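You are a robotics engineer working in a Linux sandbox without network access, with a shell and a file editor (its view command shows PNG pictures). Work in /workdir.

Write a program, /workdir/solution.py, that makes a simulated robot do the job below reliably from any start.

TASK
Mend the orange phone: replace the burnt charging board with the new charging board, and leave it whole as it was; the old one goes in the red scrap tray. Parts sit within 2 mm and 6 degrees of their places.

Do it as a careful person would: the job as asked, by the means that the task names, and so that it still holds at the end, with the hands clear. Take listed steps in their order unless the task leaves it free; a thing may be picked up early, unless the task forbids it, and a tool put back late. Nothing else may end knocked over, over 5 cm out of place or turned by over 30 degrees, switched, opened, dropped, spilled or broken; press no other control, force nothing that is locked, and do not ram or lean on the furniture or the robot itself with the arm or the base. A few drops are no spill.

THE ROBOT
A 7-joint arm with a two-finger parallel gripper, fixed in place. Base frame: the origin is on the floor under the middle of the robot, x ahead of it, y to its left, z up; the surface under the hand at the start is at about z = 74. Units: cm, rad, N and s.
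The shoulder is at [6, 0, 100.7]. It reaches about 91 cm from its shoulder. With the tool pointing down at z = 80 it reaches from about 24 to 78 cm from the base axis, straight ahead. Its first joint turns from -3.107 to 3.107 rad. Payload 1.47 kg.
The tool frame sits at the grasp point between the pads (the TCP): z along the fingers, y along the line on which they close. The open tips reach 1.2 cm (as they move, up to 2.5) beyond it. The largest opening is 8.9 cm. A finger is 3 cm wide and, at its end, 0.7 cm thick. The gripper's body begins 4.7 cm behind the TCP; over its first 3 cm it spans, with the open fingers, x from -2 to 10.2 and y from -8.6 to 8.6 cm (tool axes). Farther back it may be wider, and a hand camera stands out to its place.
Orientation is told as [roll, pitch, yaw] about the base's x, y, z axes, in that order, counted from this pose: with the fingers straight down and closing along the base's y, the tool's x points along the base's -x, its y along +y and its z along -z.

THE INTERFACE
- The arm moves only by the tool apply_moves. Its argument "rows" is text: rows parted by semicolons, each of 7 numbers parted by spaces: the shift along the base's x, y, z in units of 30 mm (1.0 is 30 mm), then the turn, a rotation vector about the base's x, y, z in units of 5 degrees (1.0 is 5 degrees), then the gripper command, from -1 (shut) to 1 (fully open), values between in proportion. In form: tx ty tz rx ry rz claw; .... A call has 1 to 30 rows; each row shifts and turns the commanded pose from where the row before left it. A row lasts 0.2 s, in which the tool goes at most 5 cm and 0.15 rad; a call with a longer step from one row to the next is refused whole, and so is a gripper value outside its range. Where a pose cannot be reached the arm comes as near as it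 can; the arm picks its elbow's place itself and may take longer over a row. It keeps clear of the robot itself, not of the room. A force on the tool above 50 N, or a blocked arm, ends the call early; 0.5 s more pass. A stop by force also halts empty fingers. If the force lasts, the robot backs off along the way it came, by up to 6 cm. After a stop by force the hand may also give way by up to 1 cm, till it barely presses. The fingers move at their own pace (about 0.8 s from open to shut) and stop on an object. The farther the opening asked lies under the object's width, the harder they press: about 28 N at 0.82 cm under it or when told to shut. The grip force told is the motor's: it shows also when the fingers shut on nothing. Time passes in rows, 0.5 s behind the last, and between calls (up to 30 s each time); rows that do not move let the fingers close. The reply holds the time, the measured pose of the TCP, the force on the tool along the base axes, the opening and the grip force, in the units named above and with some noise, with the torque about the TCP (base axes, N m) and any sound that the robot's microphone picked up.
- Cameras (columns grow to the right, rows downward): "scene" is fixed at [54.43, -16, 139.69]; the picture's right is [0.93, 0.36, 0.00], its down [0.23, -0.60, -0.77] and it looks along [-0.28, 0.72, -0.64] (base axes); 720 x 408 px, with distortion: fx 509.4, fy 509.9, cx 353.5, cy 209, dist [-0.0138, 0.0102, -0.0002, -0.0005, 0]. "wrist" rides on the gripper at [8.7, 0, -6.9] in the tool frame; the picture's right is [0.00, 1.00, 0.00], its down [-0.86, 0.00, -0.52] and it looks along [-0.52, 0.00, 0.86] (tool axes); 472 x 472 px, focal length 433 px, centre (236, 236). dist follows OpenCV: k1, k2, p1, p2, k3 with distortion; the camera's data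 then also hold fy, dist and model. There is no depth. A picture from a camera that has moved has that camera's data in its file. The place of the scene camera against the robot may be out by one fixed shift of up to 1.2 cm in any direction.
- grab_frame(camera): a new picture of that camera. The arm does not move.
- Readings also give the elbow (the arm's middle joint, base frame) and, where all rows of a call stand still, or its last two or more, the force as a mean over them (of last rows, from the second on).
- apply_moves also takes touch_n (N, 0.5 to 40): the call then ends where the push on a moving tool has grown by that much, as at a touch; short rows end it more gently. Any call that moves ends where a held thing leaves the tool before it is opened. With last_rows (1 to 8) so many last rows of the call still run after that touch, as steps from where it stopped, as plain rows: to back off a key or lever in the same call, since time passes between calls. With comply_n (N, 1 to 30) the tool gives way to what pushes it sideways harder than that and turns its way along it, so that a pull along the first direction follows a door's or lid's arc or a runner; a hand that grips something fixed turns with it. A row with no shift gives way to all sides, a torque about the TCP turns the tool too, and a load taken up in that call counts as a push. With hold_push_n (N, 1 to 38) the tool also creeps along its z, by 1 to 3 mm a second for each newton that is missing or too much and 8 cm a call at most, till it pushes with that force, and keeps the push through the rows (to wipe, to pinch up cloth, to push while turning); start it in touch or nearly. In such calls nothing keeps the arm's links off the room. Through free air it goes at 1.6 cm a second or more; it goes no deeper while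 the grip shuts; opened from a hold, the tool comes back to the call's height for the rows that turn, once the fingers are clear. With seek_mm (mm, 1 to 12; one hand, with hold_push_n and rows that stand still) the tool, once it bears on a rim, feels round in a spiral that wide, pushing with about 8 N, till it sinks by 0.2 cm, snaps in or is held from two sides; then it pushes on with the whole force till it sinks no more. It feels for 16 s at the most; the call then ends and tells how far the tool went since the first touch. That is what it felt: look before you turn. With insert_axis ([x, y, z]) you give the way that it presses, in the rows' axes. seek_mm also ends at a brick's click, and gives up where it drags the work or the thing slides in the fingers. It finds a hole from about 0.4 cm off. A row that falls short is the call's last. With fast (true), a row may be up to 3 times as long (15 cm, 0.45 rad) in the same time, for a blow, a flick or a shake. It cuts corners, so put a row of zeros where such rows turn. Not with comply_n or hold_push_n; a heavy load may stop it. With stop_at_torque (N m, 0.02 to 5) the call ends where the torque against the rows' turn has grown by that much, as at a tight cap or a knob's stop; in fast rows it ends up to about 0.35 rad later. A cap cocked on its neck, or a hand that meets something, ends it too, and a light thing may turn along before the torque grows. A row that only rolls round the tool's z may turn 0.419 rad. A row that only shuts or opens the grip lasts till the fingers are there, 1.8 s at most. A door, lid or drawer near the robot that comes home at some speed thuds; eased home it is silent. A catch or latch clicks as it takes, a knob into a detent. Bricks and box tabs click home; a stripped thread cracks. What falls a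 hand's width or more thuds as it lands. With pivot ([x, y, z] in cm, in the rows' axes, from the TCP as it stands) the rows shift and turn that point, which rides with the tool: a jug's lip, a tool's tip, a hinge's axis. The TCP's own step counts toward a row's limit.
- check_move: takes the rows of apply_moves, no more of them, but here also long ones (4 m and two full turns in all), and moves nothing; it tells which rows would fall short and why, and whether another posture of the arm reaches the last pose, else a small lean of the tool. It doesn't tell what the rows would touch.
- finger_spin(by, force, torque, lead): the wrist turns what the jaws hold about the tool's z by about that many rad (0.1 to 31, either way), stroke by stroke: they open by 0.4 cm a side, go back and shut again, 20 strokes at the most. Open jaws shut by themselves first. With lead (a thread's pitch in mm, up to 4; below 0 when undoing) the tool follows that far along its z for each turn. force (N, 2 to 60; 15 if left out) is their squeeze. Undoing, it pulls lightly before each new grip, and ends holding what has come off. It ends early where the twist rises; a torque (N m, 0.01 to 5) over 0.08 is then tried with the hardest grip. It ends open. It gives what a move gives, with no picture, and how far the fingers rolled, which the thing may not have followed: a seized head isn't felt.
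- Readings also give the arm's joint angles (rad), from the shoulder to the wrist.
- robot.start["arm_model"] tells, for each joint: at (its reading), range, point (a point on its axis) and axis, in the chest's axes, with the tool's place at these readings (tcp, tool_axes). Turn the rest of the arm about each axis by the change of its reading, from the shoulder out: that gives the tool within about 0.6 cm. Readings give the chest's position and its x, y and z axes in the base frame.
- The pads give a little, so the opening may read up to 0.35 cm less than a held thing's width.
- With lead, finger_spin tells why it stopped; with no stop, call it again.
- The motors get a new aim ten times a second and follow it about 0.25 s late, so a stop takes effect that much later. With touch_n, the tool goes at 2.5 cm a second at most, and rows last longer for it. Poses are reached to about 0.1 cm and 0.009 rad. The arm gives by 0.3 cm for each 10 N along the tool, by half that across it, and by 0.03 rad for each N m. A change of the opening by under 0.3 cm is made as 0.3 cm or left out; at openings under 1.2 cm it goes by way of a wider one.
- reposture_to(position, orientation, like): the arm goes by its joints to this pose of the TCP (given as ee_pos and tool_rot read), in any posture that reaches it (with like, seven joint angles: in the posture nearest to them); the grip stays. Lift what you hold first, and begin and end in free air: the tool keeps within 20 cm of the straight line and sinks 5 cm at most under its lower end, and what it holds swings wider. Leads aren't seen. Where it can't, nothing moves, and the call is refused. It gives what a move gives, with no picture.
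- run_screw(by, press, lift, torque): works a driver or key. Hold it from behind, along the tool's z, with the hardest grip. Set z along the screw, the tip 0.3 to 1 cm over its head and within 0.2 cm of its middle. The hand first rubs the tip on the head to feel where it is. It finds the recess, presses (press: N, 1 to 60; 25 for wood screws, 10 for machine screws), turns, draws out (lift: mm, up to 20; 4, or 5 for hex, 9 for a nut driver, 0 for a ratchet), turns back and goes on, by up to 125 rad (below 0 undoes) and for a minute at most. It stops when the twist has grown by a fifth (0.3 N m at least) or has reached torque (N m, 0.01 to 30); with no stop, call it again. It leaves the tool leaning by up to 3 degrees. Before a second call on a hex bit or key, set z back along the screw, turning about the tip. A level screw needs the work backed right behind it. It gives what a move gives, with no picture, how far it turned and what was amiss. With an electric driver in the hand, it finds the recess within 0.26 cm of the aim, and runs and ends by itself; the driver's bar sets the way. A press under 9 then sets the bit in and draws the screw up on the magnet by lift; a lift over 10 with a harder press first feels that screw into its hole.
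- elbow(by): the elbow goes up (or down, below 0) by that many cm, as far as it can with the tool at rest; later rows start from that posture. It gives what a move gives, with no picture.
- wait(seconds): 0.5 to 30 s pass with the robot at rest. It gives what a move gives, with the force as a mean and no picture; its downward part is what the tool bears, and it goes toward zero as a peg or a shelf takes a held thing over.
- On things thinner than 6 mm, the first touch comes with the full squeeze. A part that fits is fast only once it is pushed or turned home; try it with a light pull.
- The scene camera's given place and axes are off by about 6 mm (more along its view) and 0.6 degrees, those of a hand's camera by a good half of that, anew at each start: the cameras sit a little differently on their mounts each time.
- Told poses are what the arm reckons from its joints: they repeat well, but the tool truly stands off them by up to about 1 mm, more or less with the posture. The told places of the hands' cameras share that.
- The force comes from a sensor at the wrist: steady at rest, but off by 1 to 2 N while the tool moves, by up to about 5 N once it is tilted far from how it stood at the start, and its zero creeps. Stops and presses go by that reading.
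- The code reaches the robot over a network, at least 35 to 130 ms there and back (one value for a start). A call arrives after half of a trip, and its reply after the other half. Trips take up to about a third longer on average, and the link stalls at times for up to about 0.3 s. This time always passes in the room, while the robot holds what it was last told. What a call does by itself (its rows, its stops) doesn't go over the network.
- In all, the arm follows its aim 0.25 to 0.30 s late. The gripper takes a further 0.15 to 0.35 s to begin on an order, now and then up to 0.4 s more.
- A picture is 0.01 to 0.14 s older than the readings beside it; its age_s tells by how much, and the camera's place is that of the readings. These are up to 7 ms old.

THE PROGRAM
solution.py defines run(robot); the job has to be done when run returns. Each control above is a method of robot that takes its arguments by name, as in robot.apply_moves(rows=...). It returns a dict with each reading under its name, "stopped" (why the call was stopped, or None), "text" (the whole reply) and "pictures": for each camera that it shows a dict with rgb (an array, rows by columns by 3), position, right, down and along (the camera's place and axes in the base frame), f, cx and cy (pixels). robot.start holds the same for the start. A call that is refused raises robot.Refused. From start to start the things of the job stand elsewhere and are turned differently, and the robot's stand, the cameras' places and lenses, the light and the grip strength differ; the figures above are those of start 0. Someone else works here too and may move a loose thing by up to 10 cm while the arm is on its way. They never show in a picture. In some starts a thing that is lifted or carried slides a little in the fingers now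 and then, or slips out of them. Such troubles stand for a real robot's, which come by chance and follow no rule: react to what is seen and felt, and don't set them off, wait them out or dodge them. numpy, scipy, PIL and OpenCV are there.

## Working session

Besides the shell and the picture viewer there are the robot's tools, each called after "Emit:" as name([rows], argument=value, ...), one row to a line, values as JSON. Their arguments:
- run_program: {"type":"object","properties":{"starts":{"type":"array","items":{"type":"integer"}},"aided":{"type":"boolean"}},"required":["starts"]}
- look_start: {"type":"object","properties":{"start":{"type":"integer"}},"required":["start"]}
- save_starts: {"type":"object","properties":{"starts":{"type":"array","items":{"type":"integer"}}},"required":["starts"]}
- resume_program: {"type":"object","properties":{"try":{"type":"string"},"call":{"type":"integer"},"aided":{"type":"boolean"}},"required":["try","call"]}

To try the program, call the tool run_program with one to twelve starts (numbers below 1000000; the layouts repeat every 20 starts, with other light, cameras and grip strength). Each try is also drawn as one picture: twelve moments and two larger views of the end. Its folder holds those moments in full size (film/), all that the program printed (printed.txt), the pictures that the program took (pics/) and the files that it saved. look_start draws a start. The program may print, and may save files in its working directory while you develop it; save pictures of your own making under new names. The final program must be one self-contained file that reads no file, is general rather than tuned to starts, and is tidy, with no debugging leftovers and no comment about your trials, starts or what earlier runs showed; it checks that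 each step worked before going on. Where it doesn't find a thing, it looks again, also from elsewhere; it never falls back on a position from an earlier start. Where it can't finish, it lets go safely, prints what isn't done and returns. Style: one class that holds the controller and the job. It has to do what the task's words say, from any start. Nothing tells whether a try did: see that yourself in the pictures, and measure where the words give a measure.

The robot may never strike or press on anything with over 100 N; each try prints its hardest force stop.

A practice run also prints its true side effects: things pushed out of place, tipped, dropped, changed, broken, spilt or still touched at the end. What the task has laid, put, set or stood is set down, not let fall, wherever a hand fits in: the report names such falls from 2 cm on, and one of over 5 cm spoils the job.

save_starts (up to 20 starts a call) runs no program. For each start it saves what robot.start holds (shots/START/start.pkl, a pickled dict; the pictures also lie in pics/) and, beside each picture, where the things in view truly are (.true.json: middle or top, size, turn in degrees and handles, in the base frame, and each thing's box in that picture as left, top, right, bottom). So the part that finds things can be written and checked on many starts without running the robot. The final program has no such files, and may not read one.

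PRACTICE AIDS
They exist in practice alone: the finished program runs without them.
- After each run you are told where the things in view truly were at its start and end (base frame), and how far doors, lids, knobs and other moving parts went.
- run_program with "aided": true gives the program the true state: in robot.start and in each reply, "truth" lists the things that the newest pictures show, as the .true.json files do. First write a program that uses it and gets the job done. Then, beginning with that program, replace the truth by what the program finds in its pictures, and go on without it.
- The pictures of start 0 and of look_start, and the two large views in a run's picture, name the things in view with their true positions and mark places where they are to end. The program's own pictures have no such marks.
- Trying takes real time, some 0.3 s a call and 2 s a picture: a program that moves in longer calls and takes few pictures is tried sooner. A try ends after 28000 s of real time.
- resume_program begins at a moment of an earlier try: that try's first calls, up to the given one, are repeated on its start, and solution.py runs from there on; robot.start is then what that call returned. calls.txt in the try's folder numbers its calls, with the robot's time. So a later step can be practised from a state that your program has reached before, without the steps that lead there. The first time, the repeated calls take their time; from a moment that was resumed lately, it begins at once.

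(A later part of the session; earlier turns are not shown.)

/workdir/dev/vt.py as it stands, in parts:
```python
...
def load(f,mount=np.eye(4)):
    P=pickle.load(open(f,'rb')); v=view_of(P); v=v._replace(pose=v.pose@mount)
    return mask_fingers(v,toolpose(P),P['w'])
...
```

```bash
cd /workdir && ls && ls dev runs && cat dev/vision.py
```

```text
dev
pics
runs
shots
solution.py
start0
dev:
base.py
c7.npy
cal7.py
e1.py
e10.py
e2.py
e3.py
e4.py
e5.py
e6.py
e7.py
e8.py
e9.py
geo.py
m7.npy
mont.py
rect1.py
vision.py
vt.py

runs:
002_start7
003_start7
004_start7
005_start7
006_start7
007_start7
008_start7
009_start7
010_start7
011_start7
"""Mends the orange phone: swaps its burnt charging board for the new one.

The phone is opened from the top down (back cover, inner frame with the battery in it,
loudspeaker, burnt board) and built up again in the leaflet's order. Things are found by
fitting their coloured edges to pictures. Units: cm, rad, N. A pose is a 4 x 4 matrix; a
thing's own frame has its origin in the middle of its underside, x towards the phone's top
end and z up.
"""
from collections import namedtuple

import cv2
import numpy as np
from scipy.spatial.transform import Rotation

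# ---------------------------------------------------------------- geometry


def pose_of(x=0.0, y=0.0, z=0.0, rx=0.0, ry=0.0, rz=0.0):
    """The pose with this position and this rotation vector."""
    pose = np.eye(4)
    pose[:3, :3] = Rotation.from_rotvec([rx, ry, rz]).as_matrix()
    pose[:3, 3] = x, y, z
    return pose


def vector_of(pose):
    """The position and the rotation vector of a pose, as six numbers."""
    return np.r_[pose[:3, 3], Rotation.from_matrix(pose[:3, :3]).as_rotvec()]


def offset(origin, pose):
    """Where a pose lies as seen from another, as six numbers."""
    return vector_of(np.linalg.inv(origin) @ pose)


def place(pose, points):
    """Points of a pose's own frame, told in the outer frame."""
    return np.asarray(points, float) @ pose[:3, :3].T + pose[:3, 3]


def yaw_of(pose):
    return np.arctan2(pose[1, 0], pose[0, 0])


def tilt_of(pose):
    return np.arccos(min(1.0, abs(pose[2, 2])))


def level(pose, z=None):
    """The pose without its tilt, and at height z if that is given."""
    return pose_of(pose[0, 3], pose[1, 3], pose[2, 3] if z is None else z, rz=yaw_of(pose))


def wrap(angle):
    return (angle + np.pi) % (2 * np.pi) - np.pi


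def tip_reach(opening):
    """How far the fingertips stand beyond the TCP; the fingers swing on 5.5 cm links."""
    return np.sqrt(5.5 ** 2 - (opening / 2 - 0.89) ** 2) - 2.99


# ---------------------------------------------------------------- what things look like

# A tint is the way in which the colour (r, g, b) changes from outside a shape to inside it.
LIGHT = np.array([0.33, 0.33, 0.33])
ORANGE = np.array([0.8, -0.3, -0.5])
RED = np.array([1.0, -0.6, -0.4])
YELLOW = np.array([0.5, 0.3, -0.8])
GREEN = np.array([-0.6, 1.3, -0.7])
BLUE = np.array([-0.9, 0.0, 0.9])

Edges = namedtuple("Edges", "points normals walls tints")
Thing = namedtuple("Thing", "name length width height edges")


def patch(tint, x, y, z, length, width, corner=0.0, wall=0.0, step=0.2):
    """Edge points round a level rectangle with round corners, and the wall below its rim."""
    points, normals = [], []
    half = np.array([length, width]) / 2 - corner
    for quarter in range(4):
        angle = quarter * np.pi / 2
        out = np.array([np.cos(angle), np.sin(angle)])
        along = np.array([-out[1], out[0]])
        depth, span = abs(out @ half), abs(along @ half)
        count = int(round(2 * span / step))
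        for share in (np.arange(count) + 0.5) / max(count, 1):
            points.append(out * (depth + corner) + along * span * (2 * share - 1))
            normals.append(out)
        count = max(2, int(round(corner * np.pi / 2 / step))) if corner else 0
        for share in (np.arange(count) + 0.5) / max(count, 1):
            normal = out * np.cos(share * np.pi / 2) + along * np.sin(share * np.pi / 2)
            points.append(out * depth + along * span + corner * normal)
            normals.append(normal)
    count = len(points)
    return Edges(np.c_[np.array(points) + (x, y), np.full(count, z)], np.c_[normals, np.zeros(count)],
                 np.full(count, wall), np.tile(tint, (count, 1)))


def disc(tint, x, y, z, diameter, step=0.15):
    return patch(tint, x, y, z, diameter, diameter, corner=diameter / 2, step=step)


def thing(name, length, width, height, *shapes):
    return Thing(name, length, width, height, Edges(*(np.concatenate(field) for field in zip(*shapes))))


PIN_Y = (-1.6, 1.6)
JIG = thing(
    "jig", 16.8, 10.8, 0.8,
    patch(BLUE, 0, 0, 0.77, 16.8, 10.8, corner=0.1, wall=0.74, step=0.6),
    *(disc(-BLUE, x, y, 0.84, 0.82) for x in (-7.4, 7.4) for y in (-4.4, 4.4)))
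COVER = thing(
    "back cover", 11.9, 5.9, 1.08,
    patch(ORANGE, 0, 0, 1.04, 11.9, 5.9, corner=0.85, wall=1.0, step=0.35),
    disc(-ORANGE, 4.33, 0, 1.08, 0.98), disc(-ORANGE, 4.33, -1.1, 1.08, 0.3))
FRAME = thing(
    "inner frame", 11.6, 5.6, 0.93,
    patch(-LIGHT, 0, 0, 0.9, 11.6, 5.6, corner=0.7, wall=0.88, step=0.6),
    *(patch(LIGHT, 2.8, y, 0.94, 1.2, 1.3, step=0.25) for y in (-1.5, 1.5)),
    patch(LIGHT, -0.8, 0, 0.93, 4.75, 4.15, step=0.5), patch(YELLOW, 0.97, 0, 0.93, 1.1, 4.0, step=0.3))
SPEAKER = thing(
    "loudspeaker", 1.56, 4.2, 0.36,
    patch(-LIGHT, 0, 0, 0.36, 1.56, 4.2, wall=0.36), patch(LIGHT, 0, 0, 0.36, 1.22, 1.8, step=0.15),
    *(disc(-LIGHT, 0, y, 0.36, 0.38, step=0.1) for y in PIN_Y))
BOARD = thing(
    "new charging board", 1.7, 4.6, 0.32,
    patch(GREEN, 0, 0, 0.32, 1.7, 4.6, wall=0.32, step=0.25), patch(LIGHT, -0.425, 0, 0.33, 0.85, 1.0, step=0.15),
    patch(YELLOW + LIGHT, 0.5, -0.82, 0.32, 0.4, 0.73, step=0.15), patch(-GREEN, 0.34, 0.78, 0.33, 0.48, 0.52),
    *(disc(YELLOW + LIGHT, 0, y, 0.32, 0.6) for y in PIN_Y), *(disc(-LIGHT, 0, y, 0.32, 0.32) for y in PIN_Y))
BURNT = thing(
    "burnt charging board", 1.7, 4.6, 0.32,
    patch(-LIGHT, 0, 0, 0.32, 1.7, 4.6, wall=0.32), patch(YELLOW + LIGHT, 0.5, -0.82, 0.32, 0.4, 0.73, step=0.15),
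    *(disc(YELLOW + LIGHT, 0, y, 0.32, 0.6) for y in PIN_Y), *(disc(-LIGHT, 0, y, 0.32, 0.32) for y in PIN_Y))
TRAY = thing("scrap tray", 8.0, 11.0, 2.5, patch(RED, 0, 0, 2.45, 8.0, 11.0, corner=0.7, wall=2.4, step=0.4))

# ---------------------------------------------------------------- pictures

View = namedtuple("View", "image pose focal centre dist clear")
Fit = namedtuple("Fit", "pose quality shown")


def view_of(picture):
    """A picture with its camera's pose and lens; 'clear' marks the pixels that may be used."""
    pose = np.eye(4)
    pose[:3, :3] = Rotation.from_matrix(np.c_[picture["right"], picture["down"], picture["along"]]).as_matrix()
    pose[:3, 3] = picture["position"]
    image = cv2.GaussianBlur(np.asarray(picture["rgb"], np.float32), (0, 0), 0.7)
    return View(image, pose, np.array([picture["f"], picture.get("fy", picture["f"])]),
                np.array([picture["cx"], picture["cy"]]) - 0.5, np.array(picture.get("dist", np.zeros(5))),
                np.ones(image.shape[:2], np.float32))


def project(view, points):
    """The pixels at which points of the base frame show."""
    local = (points - view.pose[:3, 3]) @ view.pose[:3, :3]
    flat = local[..., :2] / np.maximum(local[..., 2:], 0.1)
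    radius = np.minimum((flat ** 2).sum(-1, keepdims=True), 1.0)
    return flat * (1 + view.dist[0] * radius + view.dist[1] * radius ** 2) * view.focal + view.centre


def sample(image, pixels, border=cv2.BORDER_CONSTANT):
    return cv2.remap(image, np.clip(pixels, -1e4, 1e4).astype(np.float32), None, cv2.INTER_LINEAR, borderMode=border)


def top_view(view, pose, half_length, half_width, cell):
    """The picture laid onto a pose's x-y plane (columns along x, rows along y), and its usable part."""
    x, y = np.meshgrid(np.arange(-half_length, half_length, cell), np.arange(-half_width, half_width, cell))
    pixels = project(view, place(pose, np.dstack([x, y, np.zeros_like(x)])))
    pixel_size = np.linalg.norm(view.pose[:3, 3] - pose[:3, 3]) / view.focal[0]
    image = cv2.GaussianBlur(view.image, (0, 0), max(0.3, 0.4 * cell / pixel_size))
    return sample(image, pixels, cv2.BORDER_REPLICATE), sample(view.clear, pixels) > 0.99


def candidates(item, view, spot, radius, count=6):
    """Level poses near a spot (x, y and the height it lies on) whose edges suit the picture best."""
    size = max(item.length, item.width)
    cell = size / 45
    plane = pose_of(spot[0], spot[1], spot[2] + item.height)
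    half = radius + size / 2
    image, clear = top_view(view, plane, half, half, cell)
    image = cv2.GaussianBlur(image, (0, 0), 0.8)
    brightness = image.mean(2) + 20
    tints, tint_of = np.unique(item.edges.tints, axis=0, return_inverse=True)
    margin = int(0.6 * size / cell) + 2
    fields = []
    for tint in tints:
        signal = (image @ tint).astype(np.float32)
        slope = np.dstack([cv2.Sobel(signal, -1, 1, 0), cv2.Sobel(signal, -1, 0, 1)]) / (-8 * brightness[..., None])
        slope *= (clear / (np.linalg.norm(slope, axis=2) + 0.03))[..., None]
        fields.append(np.pad(slope.astype(np.float32), ((margin, margin), (margin, margin), (0, 0))))
    towards = view.pose[:3, 3] - plane[:3, 3]
    rows, columns = clear.shape
    scores = []
    yaws = np.radians(np.arange(0, 360, 5))
    for yaw in yaws:
        turn = pose_of(rz=yaw)
        points, normals = place(turn, item.edges.points), place(turn, item.edges.normals)
        drop = item.edges.walls * (normals @ towards > 0)
        cells = (points[:, :2] + np.outer(drop / towards[2], towards[:2])) / cell
        cells = np.clip(np.round(cells).astype(int) + margin, 0, 2 * margin)
        score = np.zeros((rows, columns), np.float32)
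        for (column, row), normal, index in zip(cells, normals.astype(np.float32), tint_of.ravel()):
            window = fields[index][row:row + rows, column:column + columns]
            score += window[..., 0] * normal[0] + window[..., 1] * normal[1]
        scores.append(score)
    scores = np.array(scores)
    found = []
    for _ in range(count):
        turn, row, column = np.unravel_index(np.argmax(scores), scores.shape)
        found.append(pose_of(spot[0] - half + column * cell, spot[1] - half + row * cell, spot[2], rz=yaws[turn]))
        near = (turn + np.arange(-5, 6)) % len(yaws)
        scores[near, max(row - 10, 0):row + 11, max(column - 10, 0):column + 11] = -np.inf
    return found


def match_edges(item, view, pose, reach):
    """Looks for each edge point across its edge, up to reach pixels away.

    Gives the points (in the thing's frame), the pixels found, the edge normals in the picture,
    which points were found, and which are in sight at all.
    """
    edges = item.edges
    eye = place(np.linalg.inv(pose), view.pose[:3, 3])
    facing = ((eye - edges.points) * edges.normals).sum(1) > 0
    points = edges.points - np.outer(edges.walls * facing, [0, 0, 1])
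    pixels = project(view, place(pose, points))
    along = project(view, place(pose, points + 0.01 * np.cross([0, 0, 1], edges.normals))) - pixels
    along /= np.linalg.norm(along, axis=1, keepdims=True) + 1e-9
    across = along[:, ::-1] * (1, -1)
    outward = project(view, place(pose, points + 0.01 * edges.normals)) - pixels
    across *= np.sign((across * outward).sum(1, keepdims=True))
    steps = np.arange(-reach - 1.5, reach + 1.6, 0.5)
    line = pixels[:, None] + steps[None, :, None] * across[:, None]
    colours = sum(sample(view.image, line + side * along[:, None], cv2.BORDER_REPLICATE) for side in (-1, 0, 1)) / 3
    signal = (colours * edges.tints[:, None]).sum(2)
    slope = (signal[:, :-4] - signal[:, 4:]) / (colours.mean((1, 2))[:, None] + 20)
    steps = steps[2:-2]
    peaks = (slope[:, 1:-1] >= slope[:, :-2]) & (slope[:, 1:-1] >= slope[:, 2:])
    best = 1 + np.argmax(peaks * slope[:, 1:-1] * (1 - 0.6 * (steps[1:-1] / reach) ** 2), axis=1)
    index = np.arange(len(points))
    before, strength, after = slope[index, best - 1], slope[index, best], slope[index, best + 1]
    shift = steps[best] + 0.25 * np.clip((before - after) / np.minimum(before - 2 * strength + after, -1e-6), -1, 1)
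    in_sight = sample(view.clear, pixels[None])[0] > 0.99
    found = in_sight & peaks[index, best - 1] & (strength > 0.06)
    return points, pixels + shift[:, None] * across, across, found, in_sight


def fit(item, views, guess, slack, mount_slack=None, reaches=(8, 5, 3, 2, 2)):
    """Refines a thing's pose in one or more views.

    slack tells how far it may lie from the guess (three shifts and three turns in its own
    frame). With mount_slack the camera's error on its mount is fitted too, and returned.
    """
    spread = np.r_[slack, np.full(6, 1e-9) if mount_slack is None else mount_slack]
    free = np.flatnonzero(spread > 1e-6)
    state = np.zeros(12)

    def scene(values):
        mount = pose_of(*values[6:])
        return guess @ pose_of(*values[:6]), [view._replace(pose=view.pose @ mount) for view in views]

    def misses(values, matches):
        pose, seen = scene(values)
        return np.concatenate([((project(view, place(pose, points)) - pixels) * across).sum(1)
                               for view, (points, pixels, across, _, _) in zip(seen, matches)])

    for reach in reaches:
        pose, seen = scene(state)
        matches = [match_edges(item, view, pose, reach) for view in seen]
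        found, in_sight = (np.concatenate([match[k] for match in matches]) for k in (3, 4))
        miss = misses(state, matches)
        slopes = np.array([(misses(state + 1e-4 * np.eye(12)[k], matches) - miss) / 1e-4 for k in free]).T
        change = np.zeros(len(free))
        for _ in range(5):
            weights = found / (1 + ((miss + slopes @ change) / (0.3 * reach)) ** 2)
            prior = 4.0 / spread[free] ** 2
            change = -np.linalg.solve(slopes.T * weights @ slopes + np.diag(prior),
                                      slopes.T * weights @ miss + prior * state[free])
        state[free] += change
        miss = miss + slopes @ change
    quality = (found & (np.abs(miss) < 1.0)).sum() / max(in_sight.sum(), 0.35 * len(in_sight))
    result = Fit(scene(state)[0], quality, in_sight.mean())
    return result if mount_slack is None else (result, pose_of(*state[6:]))


def mask_fingers(view, tool, opening):
    """The view without the pixels that the fingers cover."""
    clear = view.clear.copy()
    tip = tip_reach(opening)
    for side in (-1, 1):
        for thickness, end in ((0.85, tip + 0.05), (1.8, tip - 1.4)):
            corners = [(x, side * (opening / 2 + y), z) for x in (-1.6, 1.6) for y in (-0.08, thickness)
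                       for z in (end, tip - 6)]
            cv2.fillConvexPoly(clear, cv2.convexHull(project(view, place(tool, corners)).astype(np.int32)), 0)
    return view._replace(clear=clear)
```

```bash
cd /workdir && cat dev/base.py && cat dev/vt.py && cat dev/mont.py
```

```text
import numpy as np, cv2, pickle
from scipy.spatial.transform import Rotation as Rot
R0=np.diag([-1.,1.,-1.])
def rot_of(rpy): return Rot.from_euler('xyz',rpy).as_matrix()@R0
def Rz(d): return Rot.from_euler('z',d,degrees=True).as_matrix()
def Ry(d): return Rot.from_euler('y',d,degrees=True).as_matrix()
def Rx(d): return Rot.from_euler('x',d,degrees=True).as_matrix()
RF=Rz(180)@R0
class B:
    def __init__(s,robot,w=None):
        s.r=robot; s.last=robot.start; s.g=min(1,(robot.start['grip_width'] if w is None else w)/8.9*2-1)
        s.p=np.array(s.last['ee_pos'],float); s.R=rot_of(s.last['tool_rot'])
    def pos(s): return np.array(s.last['ee_pos'],float)
    def rot(s): return rot_of(s.last['tool_rot'])
    def row(s,d,rv): return ' '.join(f'{v:.5f}' for v in [*(np.array(d)/3),*(np.degrees(rv)/5),s.g])
    def go(s,p=None,R=None,w=None,step=3.0,hold=0,show=True,**kw):
        p=s.p if p is None else np.array(p,float); R=s.R if R is None else R
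        if w is not None: s.g=float(np.clip(w/8.9*2-1,-1,1))
        rv=Rot.from_matrix(R@s.R.T).as_rotvec(); d=p-s.p
        n=int(max(1,np.ceil(np.linalg.norm(d)/step),np.ceil(np.linalg.norm(rv)/0.13)))
        n=min(n,30-hold)
        rows=[s.row(d/n,rv/n)]*n+[s.row([0,0,0],[0,0,0])]*hold
        s.last=s.r.apply_moves(rows=';'.join(rows),**kw)
        if s.last['stopped'] and np.linalg.norm(d)>0:
            s.p=s.p+d*np.dot(s.pos()-s.p,d)/np.dot(d,d); s.R=R
        else: s.p=p; s.R=R
        if show: s.show(p)
        return s.last
    def settle(s,p,tol=0.03):
        p=np.array(p,float); s.go(p,show=False)
        for k in range(8):
            e=s.pos()-p; e[2]=0
            if np.linalg.norm(e)<=tol: break
            s.last=s.r.apply_moves(rows=s.row([0,0,0.3]-0.4*e,[0,0,0])+';'+s.row([0,0,-0.3],[0,0,0]))
            s.p=s.p-0.4*e
        print('settled',k,end=' '); s.show(p)
    def dz(s,d,**kw): return s.go(s.p+[0,0,d],**kw)
    def show(s,p=None):
        l=s.last
        print('t',l['clock'],'aim',None if p is None else np.round(p,2),'pos',l['ee_pos'],'tip %.2f'%(l['ee_pos'][2]-tip(l['grip_width'])),'F',l['contact_force'],'M',l['moment'],'w',l['grip_width'],'ff',l['finger_force'],(l['stopped'] or '')[:60],l.get('heard',''))
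    def pic(s,name,cam='wrist'):
        o=s.r.grab_frame(camera=cam)
        P=dict(o['pictures'][cam]); P['truth']=o.get('truth'); P['ee_pos']=s.last['ee_pos']; P['tool_rot']=s.last['tool_rot']; P['w']=s.last['grip_width']
        pickle.dump(P,open(name+'.pkl','wb'))
        return P
    def cam_to(s,target,dist,R):
        c=np.array([8.7,0,-6.9]); a=np.array([-0.5172,0,0.8559])
        return np.array(target,float)-R@(c+a*dist)
def tip(w):
    s=(w-8.88)/2+3.5465
    return np.sqrt(5.5**2-s*s)-4.204+1.215
def tr(o):
    for t in o.get('truth') or []:
        if t['name'] in('phone leaflet','mend scrap','red scrap tray','ribbed parts rest'): continue
        print('    ',t['name'],t.get('centre'),t['size'],t['yaw'],t.get('tilt'),t.get('foot_top_z'),{k:v for k,v in t.items() if k not in ('name','centre','size','yaw','tilt','foot_top_z','box')} or '')
import sys,pickle,time,glob; sys.path.insert(0,'dev')
from vision import *
def toolpose(P):
    T=np.eye(4); T[:3,:3]=Rotation.from_euler('xyz',P['tool_rot']).as_matrix()@np.diag([-1.,1,-1]); T[:3,3]=P['ee_pos']; return T
def load(f,mount=np.eye(4)):
    P=pickle.load(open(f,'rb')); v=view_of(P); v=v._replace(pose=v.pose@mount)
    return mask_fingers(v,toolpose(P),P['w'])
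def draw(item,v,pose,sc=2,im=None):
    if im is None:
        im=np.clip(v.image*(0.6+0.4*v.clear[...,None])+40*(1-v.clear[...,None]),0,255).astype(np.uint8)[...,::-1].copy(); im=cv2.resize(im,None,fx=sc,fy=sc,interpolation=cv2.INTER_CUBIC)
    pts,px,ac,found,ins=match_edges(item,v,pose,2)
    p=project(v,place(pose,pts)); miss=((p-px)*ac).sum(1)
    for q,f,m,i in zip(p,found,miss,ins):
        if i: cv2.circle(im,tuple(np.round((q+0.5)*sc-0.5).astype(int)),1,(0,255,0) if f and abs(m)<1 else (0,0,255),-1)
    return im
def s(F): 
    v=vector_of(F.pose); return f'{v[:3].round(3)} yaw {np.degrees(yaw_of(F.pose)):.2f} tilt {np.degrees(tilt_of(F.pose)):.1f} q {F.quality:.2f} shown {F.shown:.2f}'
if __name__=='__main__':
    fs=['002_start7/ph0','002_start7/ph2','004_start7/ph0','004_start7/in0','004_start7/in2','004_start7/cgrip','003_start7/held']
    V=[load(f'runs/{f}.pkl') for f in fs]
    t=time.time(); F,M=fit(JIG,V,pose_of(47,14,74),[1,1,0.02,0,0,0.1],[.5,.5,.5,.01,.01,.01],reaches=(24,16,10,6,4,2,2)); print(s(F),vector_of(M).round(4),time.time()-t)
    np.save('dev/m7.npy',M)
    T=[('004_start7/ph0',COVER,(47,14,76.55)),('004_start7/cover',COVER,(44,28,74)),('004_start7/cgrip',COVER,(47,14,76.55)),('004_start7/in0',FRAME,(47,14,76.55)),('007_start7/f3',FRAME,(33,22,74)),('006_start7/f1',FRAME,(47,14,76.55)),
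       ('008_start7/t0',SPEAKER,(33,12,74)),('007_start7/s1',SPEAKER,(42,14,76.97)),('007_start7/s4',SPEAKER,(42,14,76.97)),('002_start7/bd',BOARD,(43,1,75.1)),('008_start7/t6',BOARD,(43,1,75.1)),('009_start7/t8',BOARD,(42,14,77.9)),('010_start7/u0',BOARD,(42,14,76.65)),
       ('007_start7/s5',BURNT,(42,14,76.65)),('008_start7/t3',BURNT,(51,41,74.4)),('008_start7/t3',TRAY,(51,41,74))]
    ims=[]
    for f,item,spot in T:
        v=load(f'runs/{f}.pkl',M); t=time.time()
        C=candidates(item,v,spot,8); t1=time.time()-t
        Fs=[fit(item,[v],c,[1,1,0.02,0,0,0.2]) for c in C]
        B=max(Fs,key=lambda F:F.quality)
        B2=fit(item,[v],B.pose,[1,1,1,.2,.2,.2],reaches=(3,2,2))
        print(f,item.name,s(B),[round(float(F.quality),2) for F in Fs],'%.1f %.1f'%(t1,time.time()-t)); print('      free',s(B2))
        ims.append(draw(item,v,B.pose,1))
    cv2.imwrite('pics/a.png',np.vstack([np.hstack(ims[i:i+4]) for i in range(0,16,4)]))
import sys,pickle,cv2,numpy as np
out=sys.argv[1]; sc=float(sys.argv[2]); cols=int(sys.argv[3]); ims=[]
for f in sys.argv[4:]:
    im=pickle.load(open(f,'rb'))['rgb'][...,::-1].copy() if f.endswith('pkl') else cv2.imread(f)
    im=cv2.resize(im,None,fx=sc,fy=sc,interpolation=cv2.INTER_CUBIC if sc>1 else cv2.INTER_AREA)
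    cv2.putText(im,f.split('/')[-1][:-4],(5,20),0,0.6,(0,255,255),2)
    ims.append(im)
H=max(i.shape[0] for i in ims);W=max(i.shape[1] for i in ims)
ims=[cv2.copyMakeBorder(i,0,H-i.shape[0],0,W-i.shape[1],cv2.BORDER_CONSTANT) for i in ims]
while len(ims)%cols: ims.append(np.zeros_like(ims[0]))
cv2.imwrite(out,np.vstack([np.hstack(ims[i:i+cols]) for i in range(0,len(ims),cols)]))
```

View /workdir/pics/a.png

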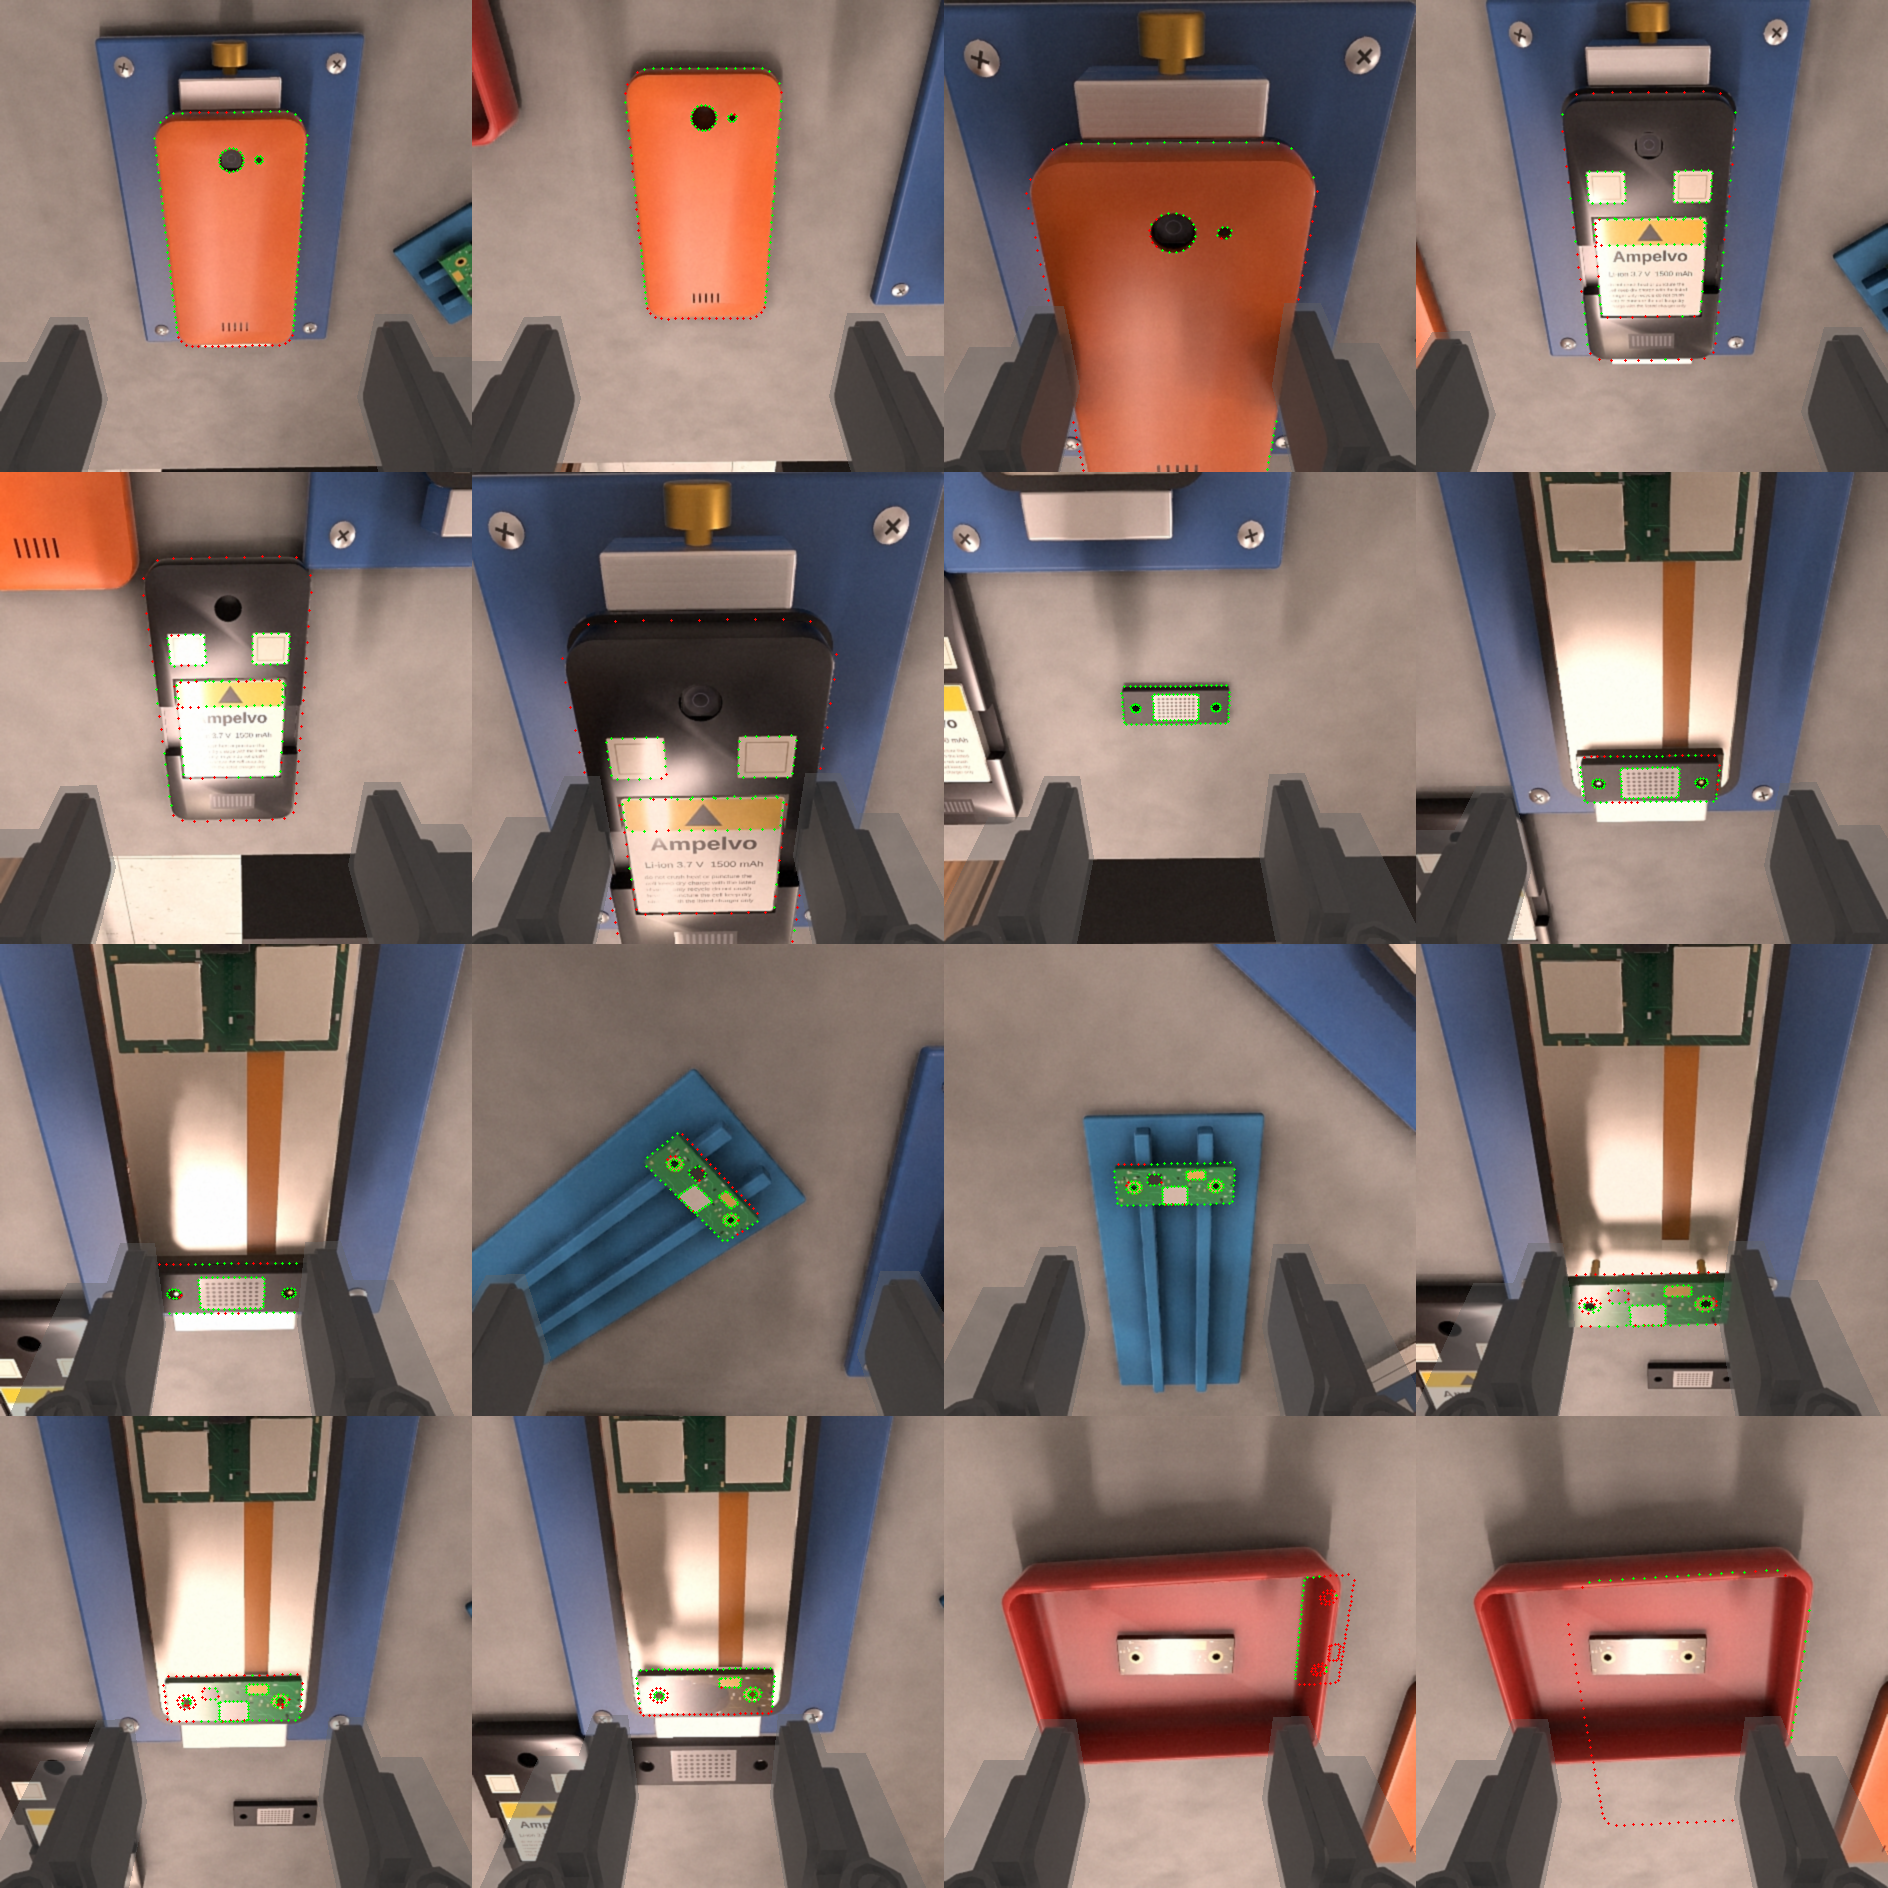

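```bash
cd /workdir && python3 - <<'E'
import json,glob,numpy as np
for k in range(20):
    T={}
    for f in glob.glob(f'shots/{k}/pics/*.true.json'):
        d=json.load(open(f))
        for t in (d if isinstance(d,list) else d.get('things',[])): T[t['name']]=t
    if k==0:
        for t in T.values(): print(t)
E
python3 dev/mont.py pics/a.png 0.66 4 $(for k in $(seq 0 19); do ls shots/$k/pics/*scene.png; done)
```

```text
{'name': 'new charging board', 'centre': [54.0, 29.5, 75.3], 'size': [4.6, 1.7, 0.3], 'yaw': 39.0, 'tilt': 0, 'foot_top_z': [75.1, 75.4], 'box': [437, 353, 470, 371]}
{'name': 'inner frame', 'centre': [41.0, 39.6, 77.0], 'size': [5.6, 11.6, 0.9], 'yaw': -45.0, 'tilt': 0, 'foot_top_z': [76.6, 77.5]}
{'name': 'orange back cover', 'centre': [41.0, 39.6, 77.1], 'size': [5.9, 11.9, 1.1], 'yaw': -45.0, 'tilt': 0, 'foot_top_z': [76.6, 77.6], 'box': [353, 258, 430, 305]}
{'name': 'mend scrap', 'top': [25.1, 61.9, 74.4], 'size': [10.4, 7.4], 'yaw': -42.0}
{'name': 'phone leaflet', 'centre': [54.8, 56.6, 87.3], 'size': [42.0, 19.3, 26.5], 'yaw': -48.0, 'tilt': 0, 'foot_top_z': [74.0, 100.5], 'box': [395, 64, 656, 356]}
{'name': 'red scrap tray', 'centre': [25.1, 61.9, 75.2], 'size': [11.0, 8.0, 2.5], 'yaw': -42.0, 'tilt': 0, 'foot_top_z': [74.0, 76.5], 'box': [323, 167, 379, 214]}
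{'name': 'ribbed parts rest', 'centre': [57.8, 24.8, 74.5], 'size': [17.0, 7.0, 1.1], 'yaw': -51.0, 'tilt': 0, 'foot_top_z': [74.0, 75.1], 'box': [424, 346, 508, 421]}
```

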